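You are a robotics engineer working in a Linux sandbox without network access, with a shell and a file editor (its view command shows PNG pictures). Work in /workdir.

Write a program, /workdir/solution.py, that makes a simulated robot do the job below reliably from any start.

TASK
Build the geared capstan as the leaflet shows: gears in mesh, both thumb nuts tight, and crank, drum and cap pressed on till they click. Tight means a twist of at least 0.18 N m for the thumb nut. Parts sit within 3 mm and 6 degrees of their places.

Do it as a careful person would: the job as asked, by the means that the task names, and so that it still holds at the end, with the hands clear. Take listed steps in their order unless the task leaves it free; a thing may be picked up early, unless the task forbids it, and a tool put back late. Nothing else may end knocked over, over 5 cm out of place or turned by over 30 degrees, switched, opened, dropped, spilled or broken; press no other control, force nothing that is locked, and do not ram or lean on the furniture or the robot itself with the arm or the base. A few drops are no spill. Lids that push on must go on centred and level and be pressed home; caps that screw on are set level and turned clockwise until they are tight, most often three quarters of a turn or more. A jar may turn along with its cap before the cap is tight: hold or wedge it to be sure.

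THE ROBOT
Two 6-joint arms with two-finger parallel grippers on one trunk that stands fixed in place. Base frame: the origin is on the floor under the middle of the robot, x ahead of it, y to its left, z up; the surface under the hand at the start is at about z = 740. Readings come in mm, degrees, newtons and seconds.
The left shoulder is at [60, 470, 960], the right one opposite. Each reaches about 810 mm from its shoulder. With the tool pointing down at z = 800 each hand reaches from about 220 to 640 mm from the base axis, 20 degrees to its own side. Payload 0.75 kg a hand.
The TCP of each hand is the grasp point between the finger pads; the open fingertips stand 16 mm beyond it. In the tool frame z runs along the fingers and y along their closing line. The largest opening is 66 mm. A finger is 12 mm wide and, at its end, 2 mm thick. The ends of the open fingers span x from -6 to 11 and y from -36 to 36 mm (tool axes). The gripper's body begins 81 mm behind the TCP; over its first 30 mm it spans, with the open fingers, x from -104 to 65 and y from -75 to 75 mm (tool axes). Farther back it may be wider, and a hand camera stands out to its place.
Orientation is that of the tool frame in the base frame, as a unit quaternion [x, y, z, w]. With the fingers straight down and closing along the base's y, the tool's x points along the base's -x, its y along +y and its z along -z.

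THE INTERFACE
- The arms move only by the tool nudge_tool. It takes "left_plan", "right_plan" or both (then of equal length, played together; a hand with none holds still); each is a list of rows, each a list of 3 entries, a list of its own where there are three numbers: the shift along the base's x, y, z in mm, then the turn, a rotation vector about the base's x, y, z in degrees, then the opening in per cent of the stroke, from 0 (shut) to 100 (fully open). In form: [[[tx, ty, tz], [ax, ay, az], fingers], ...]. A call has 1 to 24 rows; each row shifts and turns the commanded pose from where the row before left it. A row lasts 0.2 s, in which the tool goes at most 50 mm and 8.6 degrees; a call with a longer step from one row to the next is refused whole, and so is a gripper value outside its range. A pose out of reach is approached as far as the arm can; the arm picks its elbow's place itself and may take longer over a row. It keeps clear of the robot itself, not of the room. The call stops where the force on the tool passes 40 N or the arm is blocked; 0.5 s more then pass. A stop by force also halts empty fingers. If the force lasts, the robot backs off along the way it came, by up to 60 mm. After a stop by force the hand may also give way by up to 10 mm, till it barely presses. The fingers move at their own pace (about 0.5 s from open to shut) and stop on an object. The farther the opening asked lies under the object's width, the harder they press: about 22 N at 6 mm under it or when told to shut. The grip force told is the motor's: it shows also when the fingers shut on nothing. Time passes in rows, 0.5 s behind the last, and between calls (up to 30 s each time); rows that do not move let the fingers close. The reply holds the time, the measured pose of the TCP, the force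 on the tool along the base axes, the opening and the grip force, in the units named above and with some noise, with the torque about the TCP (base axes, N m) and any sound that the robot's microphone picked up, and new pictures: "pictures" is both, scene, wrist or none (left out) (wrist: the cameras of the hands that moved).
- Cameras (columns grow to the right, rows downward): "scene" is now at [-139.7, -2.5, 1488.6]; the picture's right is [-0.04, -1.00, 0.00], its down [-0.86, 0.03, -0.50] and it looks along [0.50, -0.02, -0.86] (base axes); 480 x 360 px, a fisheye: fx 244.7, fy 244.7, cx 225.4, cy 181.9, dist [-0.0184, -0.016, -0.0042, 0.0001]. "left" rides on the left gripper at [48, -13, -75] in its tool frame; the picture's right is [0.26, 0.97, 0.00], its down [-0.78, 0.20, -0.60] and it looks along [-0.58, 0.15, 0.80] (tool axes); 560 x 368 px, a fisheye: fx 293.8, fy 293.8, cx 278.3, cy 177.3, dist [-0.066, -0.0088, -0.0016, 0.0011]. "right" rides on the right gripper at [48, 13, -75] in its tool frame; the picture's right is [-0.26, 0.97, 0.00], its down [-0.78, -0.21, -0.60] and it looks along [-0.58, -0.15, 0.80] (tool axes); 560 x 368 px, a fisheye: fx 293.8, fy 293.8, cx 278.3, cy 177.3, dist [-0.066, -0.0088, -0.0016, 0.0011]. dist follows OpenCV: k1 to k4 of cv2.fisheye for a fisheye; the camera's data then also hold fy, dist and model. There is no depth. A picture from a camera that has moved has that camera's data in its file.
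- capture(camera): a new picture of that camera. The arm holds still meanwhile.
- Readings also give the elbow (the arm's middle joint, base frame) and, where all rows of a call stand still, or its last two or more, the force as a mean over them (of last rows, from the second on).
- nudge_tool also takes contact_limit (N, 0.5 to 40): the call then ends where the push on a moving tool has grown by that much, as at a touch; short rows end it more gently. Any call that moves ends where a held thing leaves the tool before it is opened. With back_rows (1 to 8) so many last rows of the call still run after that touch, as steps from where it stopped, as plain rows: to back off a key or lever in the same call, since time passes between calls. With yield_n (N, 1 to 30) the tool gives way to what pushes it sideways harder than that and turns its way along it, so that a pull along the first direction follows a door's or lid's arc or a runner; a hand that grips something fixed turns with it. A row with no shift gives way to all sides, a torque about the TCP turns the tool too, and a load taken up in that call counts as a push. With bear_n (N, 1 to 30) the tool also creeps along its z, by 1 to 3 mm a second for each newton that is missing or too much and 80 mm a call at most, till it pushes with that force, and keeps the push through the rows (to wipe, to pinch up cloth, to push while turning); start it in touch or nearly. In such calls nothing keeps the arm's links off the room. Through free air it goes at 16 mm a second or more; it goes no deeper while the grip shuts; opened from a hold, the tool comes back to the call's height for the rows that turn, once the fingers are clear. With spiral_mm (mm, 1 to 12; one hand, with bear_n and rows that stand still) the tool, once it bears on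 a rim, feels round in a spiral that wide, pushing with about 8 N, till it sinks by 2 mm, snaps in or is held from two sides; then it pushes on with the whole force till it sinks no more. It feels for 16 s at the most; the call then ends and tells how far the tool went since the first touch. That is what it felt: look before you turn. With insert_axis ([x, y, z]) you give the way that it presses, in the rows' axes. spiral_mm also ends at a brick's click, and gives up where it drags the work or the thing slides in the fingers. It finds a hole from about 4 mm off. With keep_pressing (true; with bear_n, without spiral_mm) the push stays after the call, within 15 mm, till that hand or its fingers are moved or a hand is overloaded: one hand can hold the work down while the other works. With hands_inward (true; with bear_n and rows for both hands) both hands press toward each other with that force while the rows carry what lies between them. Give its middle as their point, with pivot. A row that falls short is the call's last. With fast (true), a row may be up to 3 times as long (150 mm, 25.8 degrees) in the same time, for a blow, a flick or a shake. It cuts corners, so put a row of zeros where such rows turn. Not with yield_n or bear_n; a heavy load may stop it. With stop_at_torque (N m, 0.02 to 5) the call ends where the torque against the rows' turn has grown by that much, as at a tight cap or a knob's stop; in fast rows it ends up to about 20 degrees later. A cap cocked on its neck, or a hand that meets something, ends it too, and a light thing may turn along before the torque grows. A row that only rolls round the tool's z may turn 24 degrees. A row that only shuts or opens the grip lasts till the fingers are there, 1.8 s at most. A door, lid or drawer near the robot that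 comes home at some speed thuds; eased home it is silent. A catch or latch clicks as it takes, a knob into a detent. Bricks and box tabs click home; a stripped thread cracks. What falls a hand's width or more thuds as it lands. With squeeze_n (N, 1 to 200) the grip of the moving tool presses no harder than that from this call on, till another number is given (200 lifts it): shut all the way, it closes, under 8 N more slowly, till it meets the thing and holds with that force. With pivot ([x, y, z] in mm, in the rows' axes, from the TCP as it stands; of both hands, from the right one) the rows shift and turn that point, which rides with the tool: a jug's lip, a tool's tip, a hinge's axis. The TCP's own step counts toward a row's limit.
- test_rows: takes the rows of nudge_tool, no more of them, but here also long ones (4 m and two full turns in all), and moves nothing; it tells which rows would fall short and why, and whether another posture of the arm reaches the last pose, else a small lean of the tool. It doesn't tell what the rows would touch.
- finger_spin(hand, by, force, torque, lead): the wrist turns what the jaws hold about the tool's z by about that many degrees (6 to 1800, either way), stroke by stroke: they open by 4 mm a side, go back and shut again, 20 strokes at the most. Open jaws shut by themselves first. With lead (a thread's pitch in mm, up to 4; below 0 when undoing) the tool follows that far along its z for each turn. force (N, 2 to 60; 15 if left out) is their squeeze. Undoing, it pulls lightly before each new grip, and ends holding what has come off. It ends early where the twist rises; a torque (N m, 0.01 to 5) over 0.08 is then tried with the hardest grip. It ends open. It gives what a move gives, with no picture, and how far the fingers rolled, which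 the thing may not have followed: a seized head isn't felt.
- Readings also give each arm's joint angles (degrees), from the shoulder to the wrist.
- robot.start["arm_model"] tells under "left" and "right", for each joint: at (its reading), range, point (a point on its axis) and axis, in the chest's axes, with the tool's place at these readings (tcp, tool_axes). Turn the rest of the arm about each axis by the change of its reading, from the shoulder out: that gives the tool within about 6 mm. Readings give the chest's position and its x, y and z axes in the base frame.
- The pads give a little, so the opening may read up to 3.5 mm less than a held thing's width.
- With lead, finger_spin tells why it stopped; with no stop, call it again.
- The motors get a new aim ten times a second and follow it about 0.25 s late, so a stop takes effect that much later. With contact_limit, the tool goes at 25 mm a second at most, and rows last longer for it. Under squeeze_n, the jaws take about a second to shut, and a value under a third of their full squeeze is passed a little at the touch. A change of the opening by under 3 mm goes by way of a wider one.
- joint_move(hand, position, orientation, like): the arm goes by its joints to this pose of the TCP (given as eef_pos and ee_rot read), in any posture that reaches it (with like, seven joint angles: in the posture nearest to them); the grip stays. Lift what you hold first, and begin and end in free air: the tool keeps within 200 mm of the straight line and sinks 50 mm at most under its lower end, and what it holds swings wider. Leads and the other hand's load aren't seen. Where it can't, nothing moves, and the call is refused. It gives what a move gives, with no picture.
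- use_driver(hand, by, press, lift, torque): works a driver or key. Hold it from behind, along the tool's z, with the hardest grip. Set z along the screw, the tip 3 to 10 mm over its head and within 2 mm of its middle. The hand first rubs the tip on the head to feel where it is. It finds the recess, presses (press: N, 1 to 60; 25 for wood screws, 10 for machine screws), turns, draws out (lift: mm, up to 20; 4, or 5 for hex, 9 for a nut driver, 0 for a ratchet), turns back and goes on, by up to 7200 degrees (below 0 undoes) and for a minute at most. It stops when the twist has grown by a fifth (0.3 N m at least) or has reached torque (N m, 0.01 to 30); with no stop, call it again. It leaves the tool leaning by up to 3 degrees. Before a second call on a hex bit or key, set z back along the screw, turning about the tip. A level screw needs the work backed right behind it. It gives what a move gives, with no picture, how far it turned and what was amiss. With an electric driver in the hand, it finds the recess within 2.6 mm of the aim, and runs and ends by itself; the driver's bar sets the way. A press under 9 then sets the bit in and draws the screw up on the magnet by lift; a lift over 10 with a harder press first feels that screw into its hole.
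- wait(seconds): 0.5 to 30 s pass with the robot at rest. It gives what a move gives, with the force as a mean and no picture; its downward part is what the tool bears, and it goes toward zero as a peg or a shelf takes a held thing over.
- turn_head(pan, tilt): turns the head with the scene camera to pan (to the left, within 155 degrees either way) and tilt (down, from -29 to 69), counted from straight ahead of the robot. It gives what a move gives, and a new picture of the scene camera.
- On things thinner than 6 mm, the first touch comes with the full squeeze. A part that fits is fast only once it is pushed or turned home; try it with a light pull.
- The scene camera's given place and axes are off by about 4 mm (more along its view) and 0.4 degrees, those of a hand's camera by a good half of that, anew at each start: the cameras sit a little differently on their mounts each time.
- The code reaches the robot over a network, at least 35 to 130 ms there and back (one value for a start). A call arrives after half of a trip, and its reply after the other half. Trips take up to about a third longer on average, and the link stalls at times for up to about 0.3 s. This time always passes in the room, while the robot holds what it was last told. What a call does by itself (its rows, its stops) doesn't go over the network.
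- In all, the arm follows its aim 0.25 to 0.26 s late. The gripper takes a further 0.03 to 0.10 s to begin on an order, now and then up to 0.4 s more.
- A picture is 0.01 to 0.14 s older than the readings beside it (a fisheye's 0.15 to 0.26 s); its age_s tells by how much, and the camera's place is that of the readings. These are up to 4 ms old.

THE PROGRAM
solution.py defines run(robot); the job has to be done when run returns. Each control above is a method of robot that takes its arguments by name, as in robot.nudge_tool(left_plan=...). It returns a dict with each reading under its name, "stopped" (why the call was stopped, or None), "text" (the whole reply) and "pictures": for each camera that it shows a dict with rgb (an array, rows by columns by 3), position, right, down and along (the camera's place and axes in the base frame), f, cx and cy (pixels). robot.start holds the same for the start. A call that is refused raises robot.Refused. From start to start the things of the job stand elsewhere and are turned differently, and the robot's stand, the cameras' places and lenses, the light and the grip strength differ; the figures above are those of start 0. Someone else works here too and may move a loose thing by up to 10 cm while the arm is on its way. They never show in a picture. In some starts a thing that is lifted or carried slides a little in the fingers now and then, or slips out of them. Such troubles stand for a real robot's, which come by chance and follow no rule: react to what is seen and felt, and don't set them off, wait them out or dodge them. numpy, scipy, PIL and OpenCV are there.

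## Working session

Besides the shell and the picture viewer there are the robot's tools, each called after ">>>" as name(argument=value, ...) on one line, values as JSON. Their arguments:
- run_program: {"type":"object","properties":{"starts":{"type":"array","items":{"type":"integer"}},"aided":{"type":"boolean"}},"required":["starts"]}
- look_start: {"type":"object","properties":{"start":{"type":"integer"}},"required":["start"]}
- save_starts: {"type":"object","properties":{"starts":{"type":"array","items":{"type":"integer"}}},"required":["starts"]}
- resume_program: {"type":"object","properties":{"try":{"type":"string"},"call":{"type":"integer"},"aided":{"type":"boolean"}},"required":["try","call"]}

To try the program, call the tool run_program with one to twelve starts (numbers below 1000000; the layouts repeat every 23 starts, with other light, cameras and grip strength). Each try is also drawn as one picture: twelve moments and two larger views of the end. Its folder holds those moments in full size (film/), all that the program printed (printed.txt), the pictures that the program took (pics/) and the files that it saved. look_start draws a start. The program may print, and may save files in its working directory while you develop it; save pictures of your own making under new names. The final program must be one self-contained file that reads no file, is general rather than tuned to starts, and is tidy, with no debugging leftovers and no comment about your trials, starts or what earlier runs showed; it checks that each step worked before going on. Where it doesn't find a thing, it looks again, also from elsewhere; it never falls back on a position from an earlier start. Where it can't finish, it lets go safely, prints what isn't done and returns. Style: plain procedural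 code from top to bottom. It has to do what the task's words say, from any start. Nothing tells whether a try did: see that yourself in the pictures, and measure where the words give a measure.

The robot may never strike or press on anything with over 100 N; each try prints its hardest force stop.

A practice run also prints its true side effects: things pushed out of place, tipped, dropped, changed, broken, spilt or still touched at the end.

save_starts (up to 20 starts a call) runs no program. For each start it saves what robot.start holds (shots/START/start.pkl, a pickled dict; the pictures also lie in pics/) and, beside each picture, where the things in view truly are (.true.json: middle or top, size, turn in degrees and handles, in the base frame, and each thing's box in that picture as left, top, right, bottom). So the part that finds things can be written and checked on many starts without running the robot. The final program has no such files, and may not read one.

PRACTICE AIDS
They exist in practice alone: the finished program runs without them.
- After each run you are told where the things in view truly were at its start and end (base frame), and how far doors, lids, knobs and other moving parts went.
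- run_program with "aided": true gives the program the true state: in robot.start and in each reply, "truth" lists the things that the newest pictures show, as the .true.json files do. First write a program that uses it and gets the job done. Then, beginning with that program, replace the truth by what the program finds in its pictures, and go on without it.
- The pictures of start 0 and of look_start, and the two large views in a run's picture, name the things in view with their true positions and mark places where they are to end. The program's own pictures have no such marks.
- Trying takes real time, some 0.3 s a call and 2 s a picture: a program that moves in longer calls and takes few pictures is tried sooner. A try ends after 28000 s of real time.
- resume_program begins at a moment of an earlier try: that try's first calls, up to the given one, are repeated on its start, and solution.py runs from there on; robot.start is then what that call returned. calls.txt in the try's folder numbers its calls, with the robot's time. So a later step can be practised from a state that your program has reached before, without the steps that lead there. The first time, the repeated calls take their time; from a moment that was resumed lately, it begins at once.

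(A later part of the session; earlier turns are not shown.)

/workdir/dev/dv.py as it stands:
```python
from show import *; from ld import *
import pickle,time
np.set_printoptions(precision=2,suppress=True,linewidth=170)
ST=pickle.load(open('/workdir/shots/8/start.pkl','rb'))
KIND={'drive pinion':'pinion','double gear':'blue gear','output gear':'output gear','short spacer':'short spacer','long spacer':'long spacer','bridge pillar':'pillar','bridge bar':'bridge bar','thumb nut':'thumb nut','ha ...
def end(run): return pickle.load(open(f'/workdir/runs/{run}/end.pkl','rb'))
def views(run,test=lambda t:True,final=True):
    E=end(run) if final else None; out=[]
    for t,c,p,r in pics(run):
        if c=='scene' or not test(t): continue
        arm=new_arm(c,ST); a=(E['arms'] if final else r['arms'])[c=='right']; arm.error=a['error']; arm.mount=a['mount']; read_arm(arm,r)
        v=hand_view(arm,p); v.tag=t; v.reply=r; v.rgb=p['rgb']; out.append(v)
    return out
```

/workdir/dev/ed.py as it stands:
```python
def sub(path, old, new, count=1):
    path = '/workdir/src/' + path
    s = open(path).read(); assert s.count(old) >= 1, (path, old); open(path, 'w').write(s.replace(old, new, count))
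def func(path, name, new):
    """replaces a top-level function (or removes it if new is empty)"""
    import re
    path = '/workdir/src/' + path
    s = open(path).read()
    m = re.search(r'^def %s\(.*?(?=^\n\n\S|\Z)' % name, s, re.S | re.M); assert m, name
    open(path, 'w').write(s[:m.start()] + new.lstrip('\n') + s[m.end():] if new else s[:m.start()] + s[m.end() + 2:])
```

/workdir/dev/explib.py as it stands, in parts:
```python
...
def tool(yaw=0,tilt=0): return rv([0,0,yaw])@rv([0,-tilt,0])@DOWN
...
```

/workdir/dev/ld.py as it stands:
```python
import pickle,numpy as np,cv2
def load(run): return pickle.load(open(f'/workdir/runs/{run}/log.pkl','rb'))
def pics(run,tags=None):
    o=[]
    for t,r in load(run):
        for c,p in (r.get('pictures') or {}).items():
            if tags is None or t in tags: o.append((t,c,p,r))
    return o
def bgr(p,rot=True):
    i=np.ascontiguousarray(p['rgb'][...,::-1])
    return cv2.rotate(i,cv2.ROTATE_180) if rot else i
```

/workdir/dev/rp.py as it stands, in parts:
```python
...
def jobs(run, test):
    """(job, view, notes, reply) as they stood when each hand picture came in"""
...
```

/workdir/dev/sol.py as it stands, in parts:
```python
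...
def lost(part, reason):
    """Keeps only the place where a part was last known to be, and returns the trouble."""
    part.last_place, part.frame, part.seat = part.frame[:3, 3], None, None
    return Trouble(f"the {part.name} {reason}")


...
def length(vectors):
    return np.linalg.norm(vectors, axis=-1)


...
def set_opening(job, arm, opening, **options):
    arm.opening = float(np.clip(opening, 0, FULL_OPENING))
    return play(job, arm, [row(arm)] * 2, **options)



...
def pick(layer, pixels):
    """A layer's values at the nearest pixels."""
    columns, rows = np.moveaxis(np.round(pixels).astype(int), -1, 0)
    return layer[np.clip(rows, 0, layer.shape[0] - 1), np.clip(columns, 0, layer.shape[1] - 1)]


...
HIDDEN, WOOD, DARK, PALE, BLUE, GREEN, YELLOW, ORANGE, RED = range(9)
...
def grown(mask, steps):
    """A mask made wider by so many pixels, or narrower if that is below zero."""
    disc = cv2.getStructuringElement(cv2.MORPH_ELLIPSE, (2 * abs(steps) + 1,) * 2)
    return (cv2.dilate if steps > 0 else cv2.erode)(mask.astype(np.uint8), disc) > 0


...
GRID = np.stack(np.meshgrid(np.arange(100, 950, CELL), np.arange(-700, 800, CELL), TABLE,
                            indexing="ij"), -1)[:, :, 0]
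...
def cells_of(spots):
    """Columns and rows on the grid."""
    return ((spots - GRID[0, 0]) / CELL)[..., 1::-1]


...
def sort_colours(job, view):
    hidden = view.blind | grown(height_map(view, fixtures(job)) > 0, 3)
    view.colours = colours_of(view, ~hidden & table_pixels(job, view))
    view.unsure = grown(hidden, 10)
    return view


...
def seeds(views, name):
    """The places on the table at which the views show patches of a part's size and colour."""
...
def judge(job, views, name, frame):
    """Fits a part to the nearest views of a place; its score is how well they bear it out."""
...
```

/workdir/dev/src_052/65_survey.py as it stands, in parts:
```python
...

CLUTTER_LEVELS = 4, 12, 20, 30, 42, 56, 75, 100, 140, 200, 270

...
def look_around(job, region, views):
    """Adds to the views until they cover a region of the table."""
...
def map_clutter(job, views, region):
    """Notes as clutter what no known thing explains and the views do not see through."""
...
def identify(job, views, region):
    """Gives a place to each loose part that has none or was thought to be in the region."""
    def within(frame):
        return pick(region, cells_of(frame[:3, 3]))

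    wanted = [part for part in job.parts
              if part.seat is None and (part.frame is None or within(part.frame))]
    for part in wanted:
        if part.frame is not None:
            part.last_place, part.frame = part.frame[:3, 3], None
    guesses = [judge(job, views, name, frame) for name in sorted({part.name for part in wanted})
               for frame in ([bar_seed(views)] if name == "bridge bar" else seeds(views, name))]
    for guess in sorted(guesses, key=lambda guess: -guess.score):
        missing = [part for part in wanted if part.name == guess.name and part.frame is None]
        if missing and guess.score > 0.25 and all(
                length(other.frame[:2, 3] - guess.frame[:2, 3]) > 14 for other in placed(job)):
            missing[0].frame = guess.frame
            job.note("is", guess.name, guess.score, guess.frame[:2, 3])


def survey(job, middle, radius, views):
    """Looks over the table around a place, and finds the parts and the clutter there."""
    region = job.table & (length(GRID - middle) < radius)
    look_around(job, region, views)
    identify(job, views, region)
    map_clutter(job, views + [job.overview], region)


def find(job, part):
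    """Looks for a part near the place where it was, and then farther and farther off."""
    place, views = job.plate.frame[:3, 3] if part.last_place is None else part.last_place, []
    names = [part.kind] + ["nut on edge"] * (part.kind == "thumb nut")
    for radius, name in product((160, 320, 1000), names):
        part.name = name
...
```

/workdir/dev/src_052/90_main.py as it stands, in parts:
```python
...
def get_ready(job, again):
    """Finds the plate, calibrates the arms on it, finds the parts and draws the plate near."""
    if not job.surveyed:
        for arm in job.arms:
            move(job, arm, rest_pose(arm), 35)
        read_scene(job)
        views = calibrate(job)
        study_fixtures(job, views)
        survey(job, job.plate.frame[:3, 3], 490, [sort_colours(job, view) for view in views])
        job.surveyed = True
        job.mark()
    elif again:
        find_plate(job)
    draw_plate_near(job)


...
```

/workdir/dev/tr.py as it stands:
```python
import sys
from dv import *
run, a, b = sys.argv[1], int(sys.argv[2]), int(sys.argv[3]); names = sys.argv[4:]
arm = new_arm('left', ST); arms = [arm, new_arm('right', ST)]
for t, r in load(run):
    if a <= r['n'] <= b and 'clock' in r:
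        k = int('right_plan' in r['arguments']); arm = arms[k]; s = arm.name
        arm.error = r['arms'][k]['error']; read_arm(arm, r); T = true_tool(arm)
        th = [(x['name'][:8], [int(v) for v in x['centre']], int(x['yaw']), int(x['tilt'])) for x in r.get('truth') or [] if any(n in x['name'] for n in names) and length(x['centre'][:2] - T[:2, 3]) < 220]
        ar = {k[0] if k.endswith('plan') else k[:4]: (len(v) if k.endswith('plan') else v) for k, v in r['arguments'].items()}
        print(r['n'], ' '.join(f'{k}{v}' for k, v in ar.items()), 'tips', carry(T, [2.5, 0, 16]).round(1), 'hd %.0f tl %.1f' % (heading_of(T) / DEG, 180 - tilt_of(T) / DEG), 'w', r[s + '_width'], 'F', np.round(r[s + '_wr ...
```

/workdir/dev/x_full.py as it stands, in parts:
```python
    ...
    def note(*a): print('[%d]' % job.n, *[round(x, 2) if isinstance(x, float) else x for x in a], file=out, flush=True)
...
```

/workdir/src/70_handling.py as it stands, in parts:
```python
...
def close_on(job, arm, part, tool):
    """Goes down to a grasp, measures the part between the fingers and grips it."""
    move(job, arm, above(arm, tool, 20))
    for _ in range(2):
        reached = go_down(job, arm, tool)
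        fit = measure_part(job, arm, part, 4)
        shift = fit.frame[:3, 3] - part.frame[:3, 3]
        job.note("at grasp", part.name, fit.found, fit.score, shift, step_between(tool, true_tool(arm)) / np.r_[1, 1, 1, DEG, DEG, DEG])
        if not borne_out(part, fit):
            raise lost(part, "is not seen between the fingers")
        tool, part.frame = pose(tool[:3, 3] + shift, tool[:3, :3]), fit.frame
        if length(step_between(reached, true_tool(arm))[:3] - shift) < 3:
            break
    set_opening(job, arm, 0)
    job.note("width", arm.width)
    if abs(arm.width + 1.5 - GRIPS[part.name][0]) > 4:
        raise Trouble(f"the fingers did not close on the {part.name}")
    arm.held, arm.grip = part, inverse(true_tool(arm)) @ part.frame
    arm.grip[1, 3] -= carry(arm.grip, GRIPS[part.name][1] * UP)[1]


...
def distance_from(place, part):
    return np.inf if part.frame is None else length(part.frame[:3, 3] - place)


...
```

```bash
cd /workdir; cat src/42_colour.py src/47_scene.py; cat dev/pv.py; cd dev; python3 - <<'E'
from dv import *
last=None
for t, r in load('057_start2311'):
    for x in r.get('truth') or []:
        if x['name']=='drum cap':
            c=np.round(x['centre'])
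            if last is None or length(c-last)>2: print(r['n'], t, c, x['tilt'], r.get('clock')); last=c
E
```

```text
# ---------------------------------------------------------------- colours

HIDDEN, WOOD, DARK, PALE, BLUE, GREEN, YELLOW, ORANGE, RED = range(9)
# Hues against the wood: the colour, its range of angles and its least strength.
HUES = [(BLUE, 100, 170, 0.5), (GREEN, 170, 230, 0.3), (YELLOW, 230, 293, 0.25),
        (ORANGE, 293, 335, 0.35), (RED, 335, 390, 0.35)]


def tints(image):
    """Brightness, redness and blueness, as logarithms."""
    red, green, blue = np.moveaxis(np.log(image + 6), -1, 0)
    return np.stack([(red + green + blue) / 3, red - green, blue - green], -1)


def against_wood(view, table):
    """Each pixel's tints less those of the wood around it."""
    tint = tints(view.image)
    off = tint - np.median(tint[table], axis=0)
    wood = table & (length(off[..., 1:]) < 0.1) & (off[..., 0] > -0.9)
    for blur in (0.035 * view.focal, 0.018 * view.focal):
        small = cv2.resize(np.dstack([tint, np.ones(wood.shape)]) * wood[..., None], None,
                           fx=0.25, fy=0.25, interpolation=cv2.INTER_AREA)
        near, far = (cv2.GaussianBlur(small, (0, 0), width) for width in (blur, 6 * blur))
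        sums = cv2.resize(near + far / 100, wood.shape[::-1])
        off = tint - sums[..., :3] / (sums[..., 3:] + 1e-9)
        wood = table & (length(off[..., 1:]) < 0.08) & (np.abs(off[..., 0]) < 0.3)
    return off


def colours_of(view, table):
    """Sorts the pixels that show the table, or a thing before it, by colour."""
    if table.sum() < 500:
        return np.full(table.shape, HIDDEN)
    light, red, blue = np.moveaxis(against_wood(view, table), -1, 0)
    colours = np.where((blue - red > 0.14) | (light > 0.28), PALE, WOOD)
    colours[light < -0.7] = DARK
    hue, strength = (np.arctan2(blue, red) / DEG - 30) % 360 + 30, np.hypot(red, blue)
    for colour, low, high, least in HUES:
        colours[(hue > low) & (hue <= high) & (strength > least)] = colour
    return np.where(table, colours, HIDDEN)


def grown(mask, steps):
    """A mask made wider by so many pixels, or narrower if that is below zero."""
    disc = cv2.getStructuringElement(cv2.MORPH_ELLIPSE, (2 * abs(steps) + 1,) * 2)
    return (cv2.dilate if steps > 0 else cv2.erode)(mask.astype(np.uint8), disc) > 0


def patches(mask, least):
    """The rows and columns of each connected patch of at least so many pixels."""
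    count, numbers, stats, _ = cv2.connectedComponentsWithStats(mask.astype(np.uint8))
    return [np.nonzero(numbers == number) for number in range(1, count)
            if stats[number, cv2.CC_STAT_AREA] >= least]


# ---------------------------------------------------------------- the table, from the head

CELL = 5
GRID = np.stack(np.meshgrid(np.arange(100, 950, CELL), np.arange(-700, 800, CELL), TABLE,
                            indexing="ij"), -1)[:, :, 0]
HEAD_DOUBT = (6, 6, 0.1), (0.01, 0.01, 3)  # in mm and degrees, for a thing seen from the head


def cells_of(spots):
    """Columns and rows on the grid."""
    return ((spots - GRID[0, 0]) / CELL)[..., 1::-1]


def find_oblong(filled, name):
    """The pose at which a flat thing best covers filled cells (1) amid bare ones (-1)."""
    half_x, half_y = SHAPES[name][0].columns[0][2:4]
    offsets = np.moveaxis(np.indices((61, 61)) - 30, 0, -1) * CELL
    best = -np.inf, None
    for yaw in np.arange(-90, 90, 3) * DEG:
        beyond = np.max(np.abs(offsets @ turn(yaw * UP)[:2, :2]) - [half_x, half_y], -1)
        inside, around = beyond < 0, (beyond > 6) & (beyond < 22)
        scores = cv2.filter2D(filled.astype(np.float32), -1,
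                              inside / inside.sum() - around / around.sum()) / 2
        if scores.max() > best[0]:
            best = scores.max(), on_table(*GRID.reshape(-1, 3)[scores.argmax(), :2], yaw)
    return best


def head_view(job, pan, tilt):
    picture = call(job, "turn_head", pan=pan, tilt=tilt)["pictures"]["scene"]
    axes = np.transpose([picture[axis] for axis in ("right", "down", "along")])
    return new_view(picture, pose(picture["position"], Rotation.from_matrix(axes).as_matrix()))


def best_stretch(gains):
    """The slice of a list that has the greatest sum."""
    sums = np.r_[0, np.cumsum(gains)]
    end = np.argmax(sums - np.minimum.accumulate(sums))
    return slice(np.argmin(sums[:end + 1]), end)


def table_cells(view):
    """The cells of the table top: the rectangle that is mostly wood."""
    tint = tints(cv2.remap(view.image, project(view, GRID).astype(np.float32), None,
                           cv2.INTER_LINEAR))
    ahead = (np.abs(GRID[..., 0] - 450) < 150) & (np.abs(GRID[..., 1]) < 400)
    off = cv2.GaussianBlur(tint, (0, 0), 1) - np.median(tint[ahead], axis=0)
    wood = (length(off[..., 1:]) < 0.09) & (off[..., 0] > -0.5)
    table = np.zeros(wood.shape, bool)
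    table[best_stretch(wood[:, ahead.any(axis=0)].mean(axis=1) - 0.15),
          best_stretch(wood[ahead.any(axis=1)].mean(axis=0) - 0.25)] = True
    return grown(table, 2)


def table_pixels(job, view):
    rows, columns = np.indices(view.blind.shape)
    return pick(job.table, cells_of(at_height(view, np.stack([columns, rows], -1), TABLE)))


def spot_plate(job):
    """Finds the table and the bedplate on it with the head's camera, and returns its view."""
    for pan, tilt in ((8, 55), (20, 62), (-5, 48)):
        view = head_view(job, pan, tilt)
        job.table = table_cells(view)
        view.colours = colours_of(view, ~view.blind & table_pixels(job, view))
        seen = pick(view.colours, project(view, GRID + 8 * UP))
        filled = np.isin(seen, (DARK, PALE, BLUE)) * 1.0 - (seen == WOOD)
        score, frame = find_oblong(filled, "bedplate")
        job.note("scene", score, frame[:2, 3], yaw_of(frame) / DEG)
        if score > 0.65:
            fit = fit_thing(view, Record(name="bedplate", frame=frame), spread(*HEAD_DOUBT), (3, 2),
                            contrast=PLATE_CONTRAST)
            put_plate(job, fit.frame)
            return view
    raise Trouble("the bedplate is not to be seen")


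def read_scene(job):
    """Finds the bedplate, the leaflet that stands behind it and what else is on the table."""
    view = job.overview = spot_plate(job)
    leaflet = job.leaflet
    leaflet.frame = job.plate.frame @ pose((280, 0, 0))
    leaflet.frame = search(view, leaflet, edge_layers(view, 1.5), 150, 6,
                           np.arange(-12, 13, 3) * DEG)[1]
    leaflet.frame = fit_thing(view, leaflet, spread(*HEAD_DOUBT), (4, 2.5)).frame
    map_clutter(job, [view], job.table)
import sys
from ld import *; from mont import mont
run = sys.argv[1]; ns = [int(a) for a in sys.argv[2:]]
P = [(r['n'], bgr(p, c != 'scene')) for t, c, p, r in pics(run) if r['n'] in ns]
mont([p for n, p in P], 3 if len(P) != 4 else 2, 1, labels=[n for n, p in P])
1 ready [393.  21. 748.] 0 2.4
74 ready [384.  25. 748.] 0 195.9
75 ready [381.  26. 748.] 0 197.3
527 thumb nut [378.  27. 748.] 0 933.5
579 thumb nut [374.  27. 748.] 0 1038.4
606 thumb nut [372.  28. 748.] 0 1080.0
```

```bash
cd /workdir/dev; python3 pv.py 057_start2311 694 697 699 701 703 705; python3 tr.py 057_start2311 691 706 'drum cap' | cut -c1-150; sed -n 1,60p ../runs/057_start2311/notes.txt | cut -c1-200; grep -n "=====" ../runs/057_start2311/notes.txt
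```

```text
691 l1 pictwrist tips [442.7  79.3 856.8] hd -110 tl 1.0 w 43.5 F [-1  0 -5] ('drum cap', [372, 28, 748], 58, 0) 
692 l24 tips [390.4  21.9 829.7] hd 40 tl 0.4 w 41.4 F [ 2 -1  3] ('drum cap', [372, 28, 748], 58, 0) 
693 l2 tips [390.   21.1 784.5] hd 40 tl 0.5 w 41.4 F [ 1 -3  3] ('drum cap', [372, 28, 748], 58, 0) 
694 l1 pictwrist tips [389.9  21.1 784.2] hd 40 tl 0.5 w 41.4 F [ 1 -2  3] ('drum cap', [372, 28, 748], 58, 0) 
695 l8 tips [390.4  21.7 843.4] hd 40 tl 0.2 w 41.4 F [ 0  2 -5] ('drum cap', [372, 28, 748], 58, 0) 
696 l11 tips [426.7 130.2 879.9] hd -10 tl 0.5 w 65.4 F [ 12 -11   0] ('drum cap', [372, 28, 748], 58, 0) 
697 l1 pictwrist tips [426.7 130.3 879.9] hd -10 tl 0.5 w 65.4 F [ 10 -11  -1] ('drum cap', [372, 28, 748], 58, 0) 
698 l9 tips [369.3 171.  900.9] hd -59 tl 0.4 w 65.4 F [ 9 -8 -1] ('drum cap', [372, 28, 748], 58, 0) 
699 l1 pictwrist tips [369.2 171.  900.9] hd -59 tl 0.4 w 65.4 F [ 8 -8  0] ('drum cap', [372, 28, 748], 58, 0) 
700 l16 tips [350.   63.1 899.3] hd -118 tl 0.4 w 65.4 F [-9 12 -1] ('drum cap', [372, 28, 748], 58, 0) 
701 l1 pictwrist tips [350.1  63.  899.4] hd -118 tl 0.4 w 65.4 F [-8 11 -2] ('drum cap', [372, 28, 748], 58, 0) 
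702 l9 tips [260.4 117.6 901.3] hd -75 tl 0.2 w 65.4 F [ 5 -8 -1] ('drum cap', [372, 28, 748], 58, 0) 
703 l1 pictwrist tips [260.3 117.6 901.3] hd -75 tl 0.2 w 65.4 F [ 6 -7 -1] ('drum cap', [372, 28, 748], 58, 0) 
704 l9 tips [238.   36.8 900.4] hd -34 tl 0.5 w 65.4 F [-4 12 -2] ('drum cap', [372, 28, 748], 58, 0) 
705 l1 pictwrist tips [238.   36.7 900.5] hd -34 tl 0.5 w 65.4 F [-4 11 -2] ('drum cap', [372, 28, 748], 58, 0) 
706 l6 tips [ 247.8 -114.1  922.4] hd -40 tl 24.1 w 65.4 F [-4 16 -2] ('drum cap', [372, 28, 748], 58, 0) 
[3] scene 0.9830874 [500. 100.] 0.0
[5] cal left 0 0 0 found 0.95 810.61 miss [ -7.51 -10.38  -1.26  -1.84   0.66   0.98]
[7] cal left 45 10 12 found 0.96 914.8 miss [-0.19 -2.87  1.26  0.07 -0.36 -0.08]
[9] cal left 0 25 0 found 0.92 1088.12 miss [-3.08 -0.13  0.89  0.07  0.56 -0.06]
[11] cal left -45 10 -12 found 0.95 861.06 miss [-1.33  1.49 -1.14 -0.02  0.27 -0.15]
[13] cal left -70 0 0 found 0.87 913.63 miss [-0.03  0.79  0.18 -0.24  0.36 -0.14]
[15] cal left -20 0 0 found 0.91 985.29 miss [-0.08 -0.87 -0.58 -0.16  0.2  -0.29]
[17] cal left 30 0 0 found 0.91 1124.17 miss [ 0.02 -0.63 -0.39  0.04  0.12  0.01]
[20] cal right 0 0 0 found 0.92 810.76 miss [  2.08 -10.7   -8.31  -2.61  -1.06   1.65]
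[22] cal right 45 10 12 found 0.96 811.63 miss [-0.87  0.45 -1.76  0.17  0.03  0.18]
[24] cal right 0 25 0 found 0.89 1073.55 miss [ 0.09 -0.64  0.49 -0.23 -0.49 -0.18]
[26] cal right -45 10 -12 found 0.88 820.3 miss [ 0.54 -2.52  1.01  0.23  0.15  0.01]
[28] cal right -70 0 0 found 0.83 860.33 miss [-0.14  0.03  0.87  0.42  0.02 -0.01]
[30] cal right -20 0 0 found 0.88 1089.4 miss [ 0.19  1.52 -0.7  -0.17 -0.06  0.04]
[32] cal right 30 0 0 found 0.93 986.56 miss [-0.55  0.71 -0.28  0.03 -0.02  0.1 ]
[33] dots 7.0
[33] views 1211 [('left', array([425., 359., 917.])), ('left', array([331., -78., 937.])), ('right', array([ 578., -176.,  931.])), ('left', array([265., 418., 917.])), ('left', array([592., 357., 919
[69] is cap 0.79 [390.75  23.44]
[69] is crank 0.76 [ 433.61 -269.52]
[69] is pillar 0.71 [393.8  143.94]
[69] is thumb nut 0.66 [496.39 -63.53]
[69] is thumb nut 0.65 [ 348.07 -165.66]
[69] is drum 0.64 [ 402.02 -184.01]
[69] is yellow gear 0.62 [610.65  26.51]
[69] is output gear 0.61 [ 561.38 -153.7 ]
[69] is bridge bar 0.58 [328.82  97.67]
[69] is pillar 0.55 [297.91 405.98]
[69] is short spacer 0.53 [453.4  448.14]
[69] is blue gear 0.51 [639.52 290.29]
[69] is pinion 0.47 [549.1  285.96]
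[69] is long spacer 0.4 [317.1  328.32]
[69] checkpoint
[69] drag 10.48 [-46.1   41.81   0.  ]
[71] plate 0.92 0.86 595.55 [-0.21 -1.49  0.14 -0.09  0.17 -0.07]
[74] dragging [10.36 13.07 -0.14] 5.4
[75] dragging [12.33 11.16 -0.24] 5.4
[76] dragging [13.2  10.01 -0.08] 5.4
[77] dragging [12.96 10.    0.14] 5.4
[78] dragging [ 8.72 10.48  0.29] 5.4
[84] two plates [(np.float64(0.3585663060862877), np.float64(151.79101128451614)), (np.float64(0.2742615915212689), np.float64(126.12172748476152))]
[84] plate 0.36 0.29 931.29 [-5.06  2.47 -1.53 -0.12  0.39  3.21]
[84] plate 0.94 0.89 968.04 [-3.56  0.68  0.03 -0.02  0.05  2.77]
[84] plate 0.94 0.89 967.91 [-0.    0.    0.04 -0.02  0.04  0.  ]
[84] ===== short spacer 210.5
[84] checkpoint
[86] hover short spacer 0.88 0.78 [-0.27 -0.95 -0.13]
[89] at grasp short spacer 0.8 0.72 [ 0.18 -0.3  -0.92] [-0.16 -0.23 -0.03 -0.17  0.18 -0.18]
[90] width 13.5
[91] way short spacer 3 7.01 [68, 125, 128, 129, 129, 128, 125]
[94] held short spacer 0.85 [-1.37 -0.19  0.39  0.12 -2.09 -0.9 ]
[94] plate 0.88 0.77 532.74 [-0.3  -1.13 -0.77 -0.13  0.28 -0.17]
[98] seek t 234.0 [ -0.29 -18.05  52.34] F [-7.9, 6.5, 7.0] M [-0.05, -0.25, 0.03] w 13.5  []
[99] seek t 236.6 [ -0.27 -18.    45.61] F [8.2, -5.8, 2.9] M [-0.01, 0.03, -0.04] w 13.5  []
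[100] slide t 237.6 [ -0.27 -17.97  34.39] F [2.3, -3.1, 3.6] M [0.11, -0.02, 0.08] w 13.5  []
[101] slide t 238.6 [ -0.27 -18.2   23.89] F [1.9, -2.6, 3.5] M [0.09, 0.03, 0.03] w 13.5  []
[102] slide t 239.8 [ -0.35 -18.05  13.65] F [3.1, -3.6, 4.2] M [0.13, 0.0, -0.04] w 13.5  []
[103] slide t 240.8 [ -0.29 -18.05  13.64] F [-7.0, 7.5, 6.6] M [-0.17, -0.13, -0.07] w 13.5  []
[107] plate 0.9 0.81 776.45 [ 0.54 -0.3   0.29 -0.09  0.02  0.  ]
[107] on pin short spacer 0.79 137.78 [-0.27  0.34 -0.04]
[107] ===== long spacer 244.9
44:[84] ===== short spacer 210.5
60:[107] ===== long spacer 244.9
75:[127] ===== pinion 272.6
90:[147] ===== blue gear 304.8
111:[184] ===== yellow gear 357.1
132:[225] ===== output gear 421.7
150:[263] ===== pillar 483.9
167:[286] ===== pillar 519.9
183:[308] ===== bridge bar 549.2
196:[328] ===== thumb nut 573.4
251:[468] ===== thumb nut 826.7
306:[616] ===== crank 1090.6
324:[649] ===== drum 1151.3
343:[691] ===== cap 1215.6
```

View /workdir/dev/v.png

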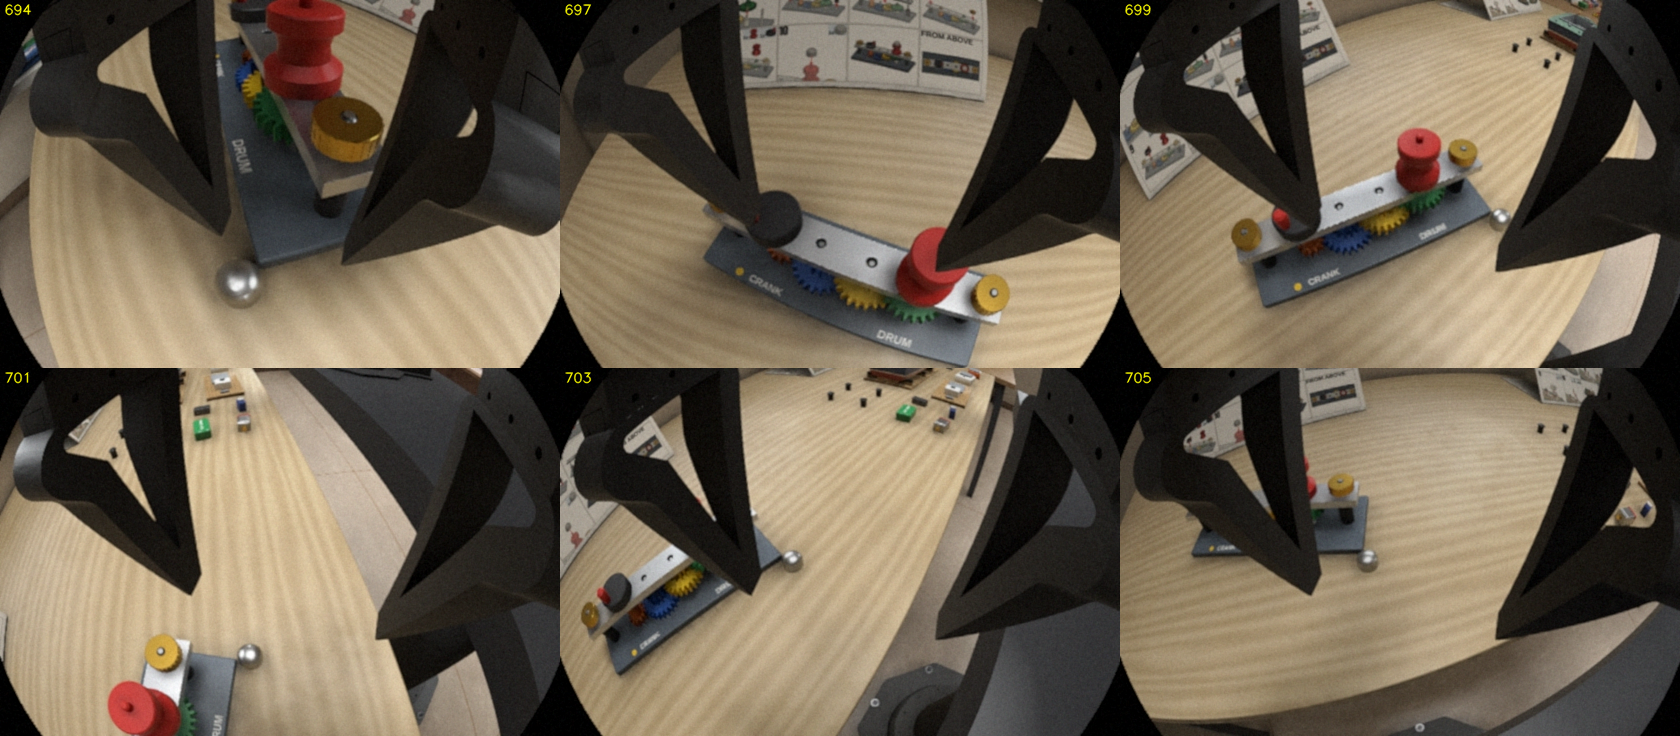

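```bash
cd /workdir/dev; cat src/50_calibrate.py 2>/dev/null | head -0; cat > fnd.py <<'E'
from rp import *
import sys, time
run = '057_start2311'
st = pickle.load(open(f'/workdir/runs/{run}/state_691.pkl', 'rb'))
V = [(job, v) for job, v, n, r in jobs(run, lambda t, n: t == 'cap') if 698 <= v.n <= 763]
job = V[-1][0]; job.table = st['table']; job.note = lambda *a: None
views = [sort_colours(job, v) for j, v in V]
print(len(views), 'clutter at false', pick(st['clutter'], cells_of(np.array([345.9, -545.9, 740]))), 'true', pick(st['clutter'], cells_of(np.array([372., 28, 740]))))
cv2.imwrite('v.png', cv2.resize(np.clip(st['clutter'] * 8, 0, 255).astype(np.uint8)[::-1, ::-1], None, fx=4, fy=4, interpolation=0))
for margin in (10, 0):
    for v in views: v.unsure = grown(v.colours == HIDDEN, margin) if margin else v.colours == HIDDEN
    for label, vs in (('near', views[:4]), ('all', views)):
        for name in (['cap'] if label == 'near' and margin else ['cap', 'pillar', 'short spacer', 'long spacer', 'thumb nut', 'crank', 'pinion', 'blue gear', 'yellow gear', 'output gear', 'drum']):
            if label == 'all' and margin: continue
            t = time.time(); G = [judge(job, vs, name, f) for f in seeds(vs, name)]
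            print(margin, label, name, len(G), '%.0fs' % (time.time() - t), [(round(float(g.score), 2), g.frame[:2, 3].round().tolist(), int(pick(st['clutter'], cells_of(g.frame[:3, 3])))) for g in sorted(G, key=lambda g: -g.score)[:4] if g.score > 0.1], flush=True)
E
timeout 500 python3 fnd.py; cd ..; grep -h " is " runs/05*/notes.txt runs/04*/notes.txt | sed -E 's/.*is ([a-z ]+) ([0-9.]+) .*/\2 \1/' | grep "^0" | sort -n | head -20 | tr '\n' ';'
```

```text
32 clutter at false 0.0 true 0.0
10 near cap 0 0s []
0 near cap 4 2s [(0.64, [372.0, 29.0], 0)]
0 near pillar 5 2s []
0 near short spacer 3 2s [(0.16, [377.0, 24.0], 0)]
0 near long spacer 3 1s [(0.14, [371.0, 33.0], 0)]
0 near thumb nut 0 0s []
0 near crank 3 3s []
0 near pinion 0 0s []
0 near blue gear 0 0s []
0 near yellow gear 0 0s []
0 near output gear 0 0s []
0 near drum 0 0s []
0 all cap 36 18s [(0.64, [372.0, 29.0], 0), (0.28, [346.0, -546.0], 0), (0.15, [318.0, -451.0], 42), (0.13, [920.0, -537.0], 0)]
0 all pillar 43 22s [(0.13, [571.0, -364.0], 30)]
0 all short spacer 45 25s [(0.16, [377.0, 24.0], 0), (0.13, [344.0, -554.0], 0)]
0 all long spacer 39 20s [(0.14, [371.0, 33.0], 0)]
0 all thumb nut 0 0s []
0 all crank 26 27s [(0.17, [766.0, -797.0], 270)]
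0 all pinion 0 0s []
0 all blue gear 0 0s []
0 all yellow gear 0 0s []
0 all output gear 1 1s []
0 all drum 1 1s []
0.26 cap;0.28 cap;0.34 short spacer;0.39 blue gear;0.39 long spacer;0.39 thumb nut;0.4 long spacer;0.4 thumb nut;0.4 thumb nut;0.41 pinion;0.41 thumb nut;0.42 pinion;0.42 pinion;0.42 short spacer;0.43 crank;0.43 long spacer;0.43 pinion;0.43 yellow gear;0.44 bridge bar;0.44 long spacer;
```

View /workdir/dev/v.png

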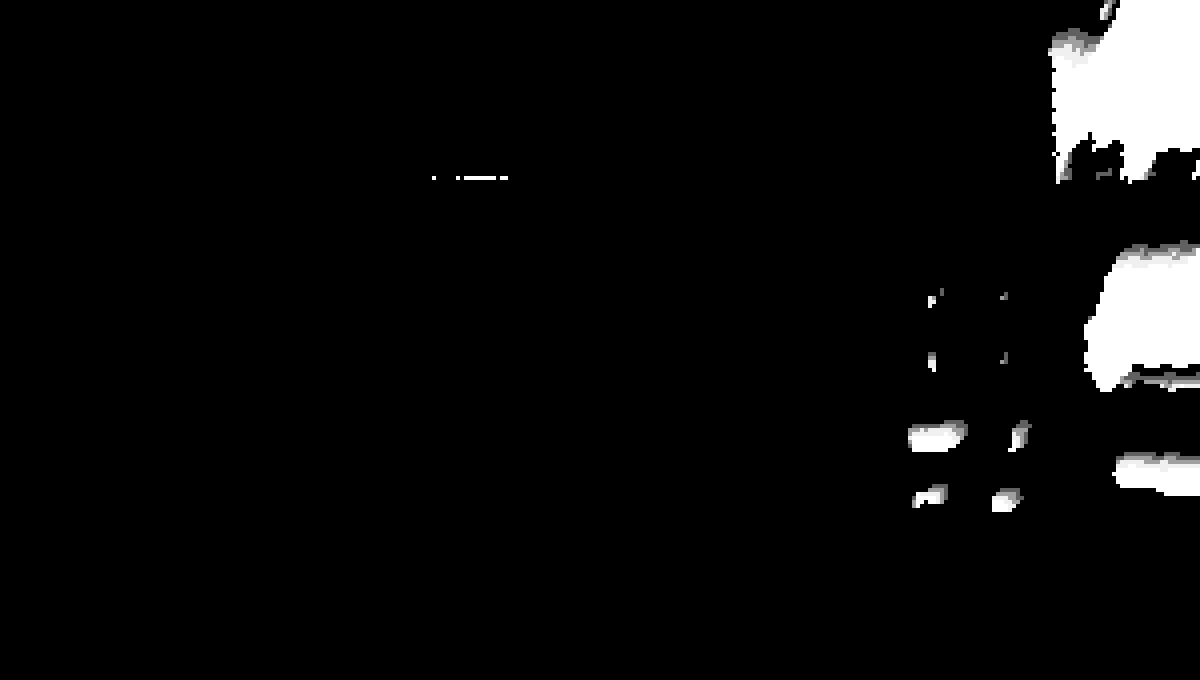

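```bash
cd /workdir/dev; grep -l "is cap 0.26" ../runs/0[45]*/notes.txt; grep -h -A6 "is cap 0.26" ../runs/0[45]*/notes.txt | cut -c1-150; grep -n "edge_layers" -A14 ../src/40_sight.py | head -40; grep -n "def new_view" -A14 ../src/40_sight.py; cp -r ../src src_055; python3 - <<'E'
from ed import *
sub('65_survey.py', '''CLUTTER_LEVELS = ''', '''WORK_RADIUS = 490  # farther from the plate than this, a likeness to a part is not readily believed
CLUTTER_LEVELS = ''')
sub('65_survey.py', '''        if missing and guess.score > 0.25 and all(
''', '''        least = 0.25 if distance_from(job.plate.frame[:3, 3], guess) < WORK_RADIUS else 0.45
        if missing and guess.score > least and all(
''')
func('65_survey.py', 'survey', '''
def survey(job, middle, radius, views):
    """Looks over the table around a place, and finds the parts and the clutter there.

    Parts that are not in plain sight are then sought right up to what hides them.
    """
    region = job.table & (length(GRID - middle) < radius)
    look_around(job, region, views)
    identify(job, views, region)
    identify(job, [Record(**{**vars(view), "unsure": view.colours == HIDDEN}) for view in views],
             np.zeros_like(region))
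    map_clutter(job, views + [job.overview], region)
''')
sub('90_main.py', '''        survey(job, job.plate.frame[:3, 3], 490, [sort_colours(job, view) for view in views])
''', '''        survey(job, job.plate.frame[:3, 3], WORK_RADIUS,
               [sort_colours(job, view) for view in views])
''')
sub('70_handling.py', '''    set_opening(job, arm, 0)
    job.note("width", arm.width)
''', '''    if reached[2, 3] > tool[2, 3] + 9.5:
        raise lost(part, "is not where the fingers can get down beside it")
    set_opening(job, arm, 0)
    job.note("width", arm.width)
''')
E
grep -n "def pick" -A10 ../src/40_sight.py; cd ..; dev/res.sh 057_start2311 691; ls runs/057_start2311/state*
```

```text
../runs/057_start2315/notes.txt
[62] is cap 0.26 [ 360.19 -245.42]
[62] checkpoint
[62] drag 3.31 [-20.8   25.69   0.  ]
[64] plate 0.9 0.81 605.44 [-0.24  0.63  0.6   0.01  0.01 -0.08]
[68] dragging [ 6.87  9.84 -0.19] 5.6
[74] plate 0.92 0.86 1007.99 [-4.01 -0.74 -0.86 -0.04 -0.07  2.75]
[74] ===== short spacer 179.9
196:def edge_layers(view, blur):
197-    """For eight directions, how much each pixel looks like an edge with that normal."""
198-    image = cv2.GaussianBlur(view.image, (0, 0), blur)
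199-    right, down = (cv2.Sobel(image, cv2.CV_32F, *order, scale=(1 + blur) / 12)
200-                   for order in ((1, 0), (0, 1)))
201-    whole = np.sum(right ** 2 + down ** 2, -1)
202-    layers = []
203-    for across, up, _ in outward(np.arange(8) * np.pi / 8):
204-        part = np.sum((float(across) * right + float(up) * down) ** 2, -1)
205-        layers.append((part / (whole + 1e-3)) ** 3 * part / (part + 60))
206-    layers = np.stack(layers, -1)
207-    layers[view.blind] = 0.25
208-    return layers
209-
210-
18:def new_view(picture, frame):
19-    """A picture from a camera with this pose; blind marks the pixels that show nothing."""
20-    image = cv2.GaussianBlur(picture["rgb"].astype(np.float32), (0, 0), 0.7)
21-    middle = np.array([picture["cx"], picture["cy"]])
22-    rows, columns = np.indices(image.shape[:2])
23-    blind = np.hypot(columns - middle[0], rows - middle[1]) > 0.95 * picture["f"]
24-    blind[:3] = blind[-3:] = blind[:, :3] = blind[:, -3:] = True
25-    return Record(image=image, frame=frame, focal=picture["f"], middle=middle, blind=blind,
26-                  bending=np.r_[picture["dist"][::-1], 1])
27-
28-
29-def hand_view(arm, picture):
30-    view = new_view(picture, true_tool(arm) @ arm.mount)
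31-    view.arm, view.joints, view.rim = arm, arm.joints, view.blind
32-    view.gap = max(arm.width, 0)
76:def pick(layer, pixels):
77-    """A layer's values at the nearest pixels."""
78-    columns, rows = np.moveaxis(np.round(pixels).astype(int), -1, 0)
79-    return layer[np.clip(rows, 0, layer.shape[0] - 1), np.clip(columns, 0, layer.shape[1] - 1)]
80-
81-
82-def height_map(view, things):
83-    """For each pixel, the height at which its ray first meets one of the things."""
84-    rings = []
85-    for thing in things:
86-        for piece in SHAPES[thing.name]:
runs/057_start2311/state_107.pkl
runs/057_start2311/state_127.pkl
runs/057_start2311/state_147.pkl
runs/057_start2311/state_184.pkl
runs/057_start2311/state_225.pkl
runs/057_start2311/state_263.pkl
runs/057_start2311/state_286.pkl
runs/057_start2311/state_308.pkl
runs/057_start2311/state_328.pkl
runs/057_start2311/state_468.pkl
runs/057_start2311/state_616.pkl
runs/057_start2311/state_649.pkl
runs/057_start2311/state_69.pkl
runs/057_start2311/state_691.pkl
runs/057_start2311/state_84.pkl
```

>>> resume_program(try="057_start2311", call=691, aided=true)

```text
start 2311: the program ran to its end; ended at 1260 s after 25 calls; force stops 0; side effects: none; picture: runs/058_start2311/film.png
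truly, at the start (base frame, mm): drive pinion middle [551.0, 285.0, 766.0], turned -87.0 degrees; double gear middle [643.0, 286.0, 750.0], turned 70.0 degrees; double gear middle [613.0, 25.0, 750.0], turned 27.0 degrees; output gear middle [562.0, -154.0, 755.0], turned 154.0 degrees; short spacer middle [457.0, 447.0, 745.0], turned -138.0 degrees; long spacer middle [319.0, 327.0, 751.0], turned 18.0 degrees; bridge pillar middle [395.0, 141.0, 757.0], turned -171.0 degrees; bridge pillar middle [300.0, 402.0, 757.0], turned -149.0 degrees; bridge bar middle [330.0, 95.0, 744.0], turned -96.0 degrees; thumb nut middle [498.0, -66.0, 747.0], turned 51.0 degrees; thumb nut middle [349.0, -166.0, 747.0], turned -90.0 degrees; hand crank middle [431.0, -272.0, 754.0], turned -180.0 degrees; capstan drum middle [403.0, -184.0, 763.0], turned -114.0 degrees; drum cap middle [393.0, 21.0, 748.0], turned 46.0 degrees; launch motor middle [320.0, -361.0, 750.0], turned -96.0 degrees; capstan bedplate middle [495.0, 100.0, 775.0], turned -90.0 degrees
truly, at the end (base frame, mm): double gear middle [468.0, 146.0, 762.0], turned -40.0 degrees; double gear middle [456.0, 112.0, 773.0], turned 155.0 degrees; output gear middle [444.0, 78.0, 789.0], turned 135.0 degrees; bridge pillar middle [430.0, 35.0, 769.0], turned 79.0 degrees; bridge bar middle [462.0, 130.0, 790.0], turned -108.0 degrees; thumb nut middle [494.0, 224.0, 802.0], turned -76.0 degrees; thumb nut middle [430.0, 35.0, 802.0], turned 178.0 degrees; hand crank middle [479.0, 180.0, 812.0], turned 116.0 degrees; capstan drum middle [445.0, 78.0, 820.0], turned 171.0 degrees; drum cap middle [445.0, 78.0, 844.0], turned -79.0 degrees; steering servo middle [315.0, -450.0, 753.0], turned -82.0 degrees; launch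 motor middle [320.0, -361.0, 750.0], turned -96.0 degrees; trim weight middle [395.0, -465.0, 748.0], turned -95.0 degrees; launch battery middle [395.0, -370.0, 750.0], turned -86.0 degrees; main deck middle [345.0, -635.0, 758.0], turned -88.0 degrees; deck bollard middle [490.0, -450.0, 750.0], turned -90.0 degrees
built
```

```bash
cd /workdir; cat runs/058_start2311/notes.txt | cut -c1-200; cd dev; cat tight.py | head -30; python3 tight.py '057*' '053*' | tail -40; grep -h -B12 -A12 "sits too high" ../runs/057_start2316/notes.txt | cut -c1-170
```

```text
[691] ===== cap 
[691] checkpoint
[694] hover cap 0.22 0.15 [-13.52   5.42  -0.13]
[696] hover cap 0.45 0.37 [-6.83 -0.06 -0.31]
[698] hover cap 0.58 0.51 [0.02 0.02 0.  ]
[701] at grasp cap 0.7 0.55 [-0.14 -0.69  0.17] [ 0.48 -0.04 -1.27 -0.01 -0.22  0.13]
[702] width 20.7
[703] way cap 3 1.33 [66, 125, 130, 134, 139, 143, 148, 152, 140]
[706] held cap 0.89 [ 0.04  0.07 -0.01 -0.02 -0.01  0.37]
[706] plate 1.0 0.0 232.81 [-0.01 -0.29 -0.06 -0.07  0.02 -0.08]
[708] seek t 1245.2 [ -1.98 -53.33  97.28] F [-4.3, 4.6, 2.4] M [0.01, -0.19, 0.07] w 20.7  []
[709] press t 1247.8 [ -2.03 -52.48  96.4 ] F [-6.3, 5.6, 9.1] M [0.01, -0.21, 0.02] w 20.7  []
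[710] press t 1250.4 [ -0.8  -52.58  95.76] F [2.2, -2.7, 10.7] M [-0.13, -0.4, 0.06] w 20.7  ['heard: snap']
[711] !! ['heard: pop'] None
[714] plate 0.98 0.86 296.4 [-0.04  0.66  0.16 -0.03  0.05  0.07]
[714] on pin cap 0.85 162.33 [-0.2   0.04  1.98]
from dv import *
import re, sys, glob, os
rows=[]
for pat in sys.argv[1:]:
  for d in sorted(glob.glob('/workdir/runs/' + pat)):
    run = os.path.basename(d)
    if not os.path.exists(d+'/notes.txt'): continue
    txt=open(d+'/notes.txt').read()
    if 'stroke' not in txt: continue
    L = {r['n']: (t, r) for t, r in load(run)}
    for sec in txt.split('===== thumb nut')[1:]:
        sec=sec.split('=====')[0]
        m=re.search(r'\[(\d+)\] nut on', sec)
        if not m: continue
        n=int(m[1]); r=L[n][1]; tcp=np.array(r['left_eef_pos'])
        def yaws(r):
            T=r.get('truth') or []
            nut=[t for t in T if t['name']=='thumb nut' and np.hypot(*(np.array(t['centre'][:2])-tcp[:2]))<45]
            bar=[t for t in T if t['name']=='bridge bar']
            return (nut[0]['yaw'] if nut else np.nan), (bar[0]['yaw'] if bar else np.nan)
        y0,b0=yaws(r)
        st=[int(k) for k in re.findall(r'\[(\d+)\] stroke', sec)]
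        y1,b1=yaws(L[st[-1]][1]); g=np.median([L[k][1]['left_grip_force'] for k in st])
        tot=((y0-y1)-(b0-b1)+180)%360-180
        rows.append((g,tot,run,len(st), b0-b1))
for r in sorted(rows): print('%.1f %5.1f %s %d %.1f'%r)
19.9  59.0 053_start1846 18 2.0
20.0  23.0 053_start1846 21 -1.0
21.7  24.0 057_start2316 17 5.0
22.0  24.0 057_start2316 16 0.0
22.9  24.0 057_start2315 16 -1.0
22.9  25.0 057_start2315 16 3.0
24.7  23.0 057_start2313 17 3.0
25.0  22.0 057_start2313 16 1.0
29.9  27.0 053_start926 16 3.0
30.0  29.0 053_start926 16 -1.0
30.8  28.0 057_start2319 17 0.0
30.9  27.0 057_start2319 17 2.0
31.8  29.0 057_start2301 17 4.0
31.9  30.0 057_start2301 16 0.0
31.9  27.0 057_start2304 17 3.0
32.0  27.0 057_start2304 17 0.0
32.7  30.0 053_start1616 16 -1.0
32.8  29.0 053_start1386 16 4.0
32.8  26.0 057_start2314 17 -1.0
32.8  30.0 053_start1616 16 1.0
32.8  30.0 057_start2321 16 2.0
32.9  25.0 057_start2306 17 3.0
32.9  27.0 057_start2308 17 5.0
32.9  27.0 057_start2312 17 4.0
32.9  28.0 057_start2312 17 -1.0
32.9  29.0 053_start1386 16 -1.0
32.9  29.0 057_start2308 16 -1.0
33.0  25.0 057_start2321 16 -1.0
33.0  26.0 057_start2314 17 5.0
33.0  27.0 057_start2306 17 -1.0
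33.0  29.0 057_start2311 16 3.0
33.0  30.0 057_start2311 16 -1.0
[297] width 29.6
[298] way bridge bar 1 6.61 [66, 101, 125]
[300] held bridge bar 0.91 [-0.3   0.05  0.09 -0.12 -0.13  0.01]
[300] plate 1.0 0.63 120.64 [ 0.13 -0.11  0.02 -0.01 -0.01  0.06]
[306] seek t 534.5 [-0.4   0.79 65.13] F [2.9, -2.1, 2.9] M [0.0, 0.02, 0.15] w 29.6  []
[307] slide t 535.5 [-0.53  1.05 54.35] F [2.6, -2.2, 2.6] M [-0.01, 0.08, -0.03] w 29.6  []
[308] slide t 536.5 [-0.27  0.85 53.55] F [-2.4, 3.0, 13.5] M [0.2, 0.18, -0.16] w 29.6  []
[309] slide t 539.1 [-0.13  2.19 52.84] F [0.2, -2.1, 6.9] M [0.02, -0.1, 0.39] w 29.6  []
[310] slide t 541.6 [-0.45  2.28 51.45] F [0.2, 0.9, 6.1] M [0.07, -0.08, 0.47] w 29.6  []
[311] slide t 544.2 [-0.93  2.97 45.66] F [-2.2, 2.7, 4.4] M [-0.02, -0.17, 0.4] w 29.6  []
[315] plate 0.95 0.91 431.62 [ 0.06 -0.14  0.05 -0.09 -0.01 -0.04]
[315] on pin bridge bar 0.99 773.34 [-0.59  0.77  3.82]
[315] SETBACK the bridge bar sits too high
[318] plate 0.97 0.92 419.35 [0.04 0.32 0.12 0.08 0.01 0.15]
[320] plate 0.96 0.91 443.18 [-0.21  0.05 -1.02 -0.01 -0.07 -0.04]
[320] on pin bridge bar 0.97 750.89 [-0.62  0.51  3.89]
[325] at grasp bridge bar 0.93 0.0 [-0.37  0.31  0.14] [ 1.09  0.69 -0.66 -0.    0.1   0.13]
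[326] width 29.6
[327] slide t 566.1 [ 0.87  0.28 45.98] F [6.7, -7.6, 7.4] M [0.3, 0.04, 0.1] w 29.6  []
[331] plate 0.98 0.91 435.32 [-0.02 -0.47  0.3  -0.06  0.09 -0.  ]
[331] on pin bridge bar 0.97 767.56 [ 0.54 -0.24 -0.12]
[331] ===== thumb nut 570.2
[331] checkpoint
[333] rests thumb nut 0.92 0.84 [('upturned nut', 0.47, 0.44), ('nut on edge', 0.31, 0.14)]
[333] hover thumb nut 0.92 0.84 [-0.76 -0.2  -0.33]
```

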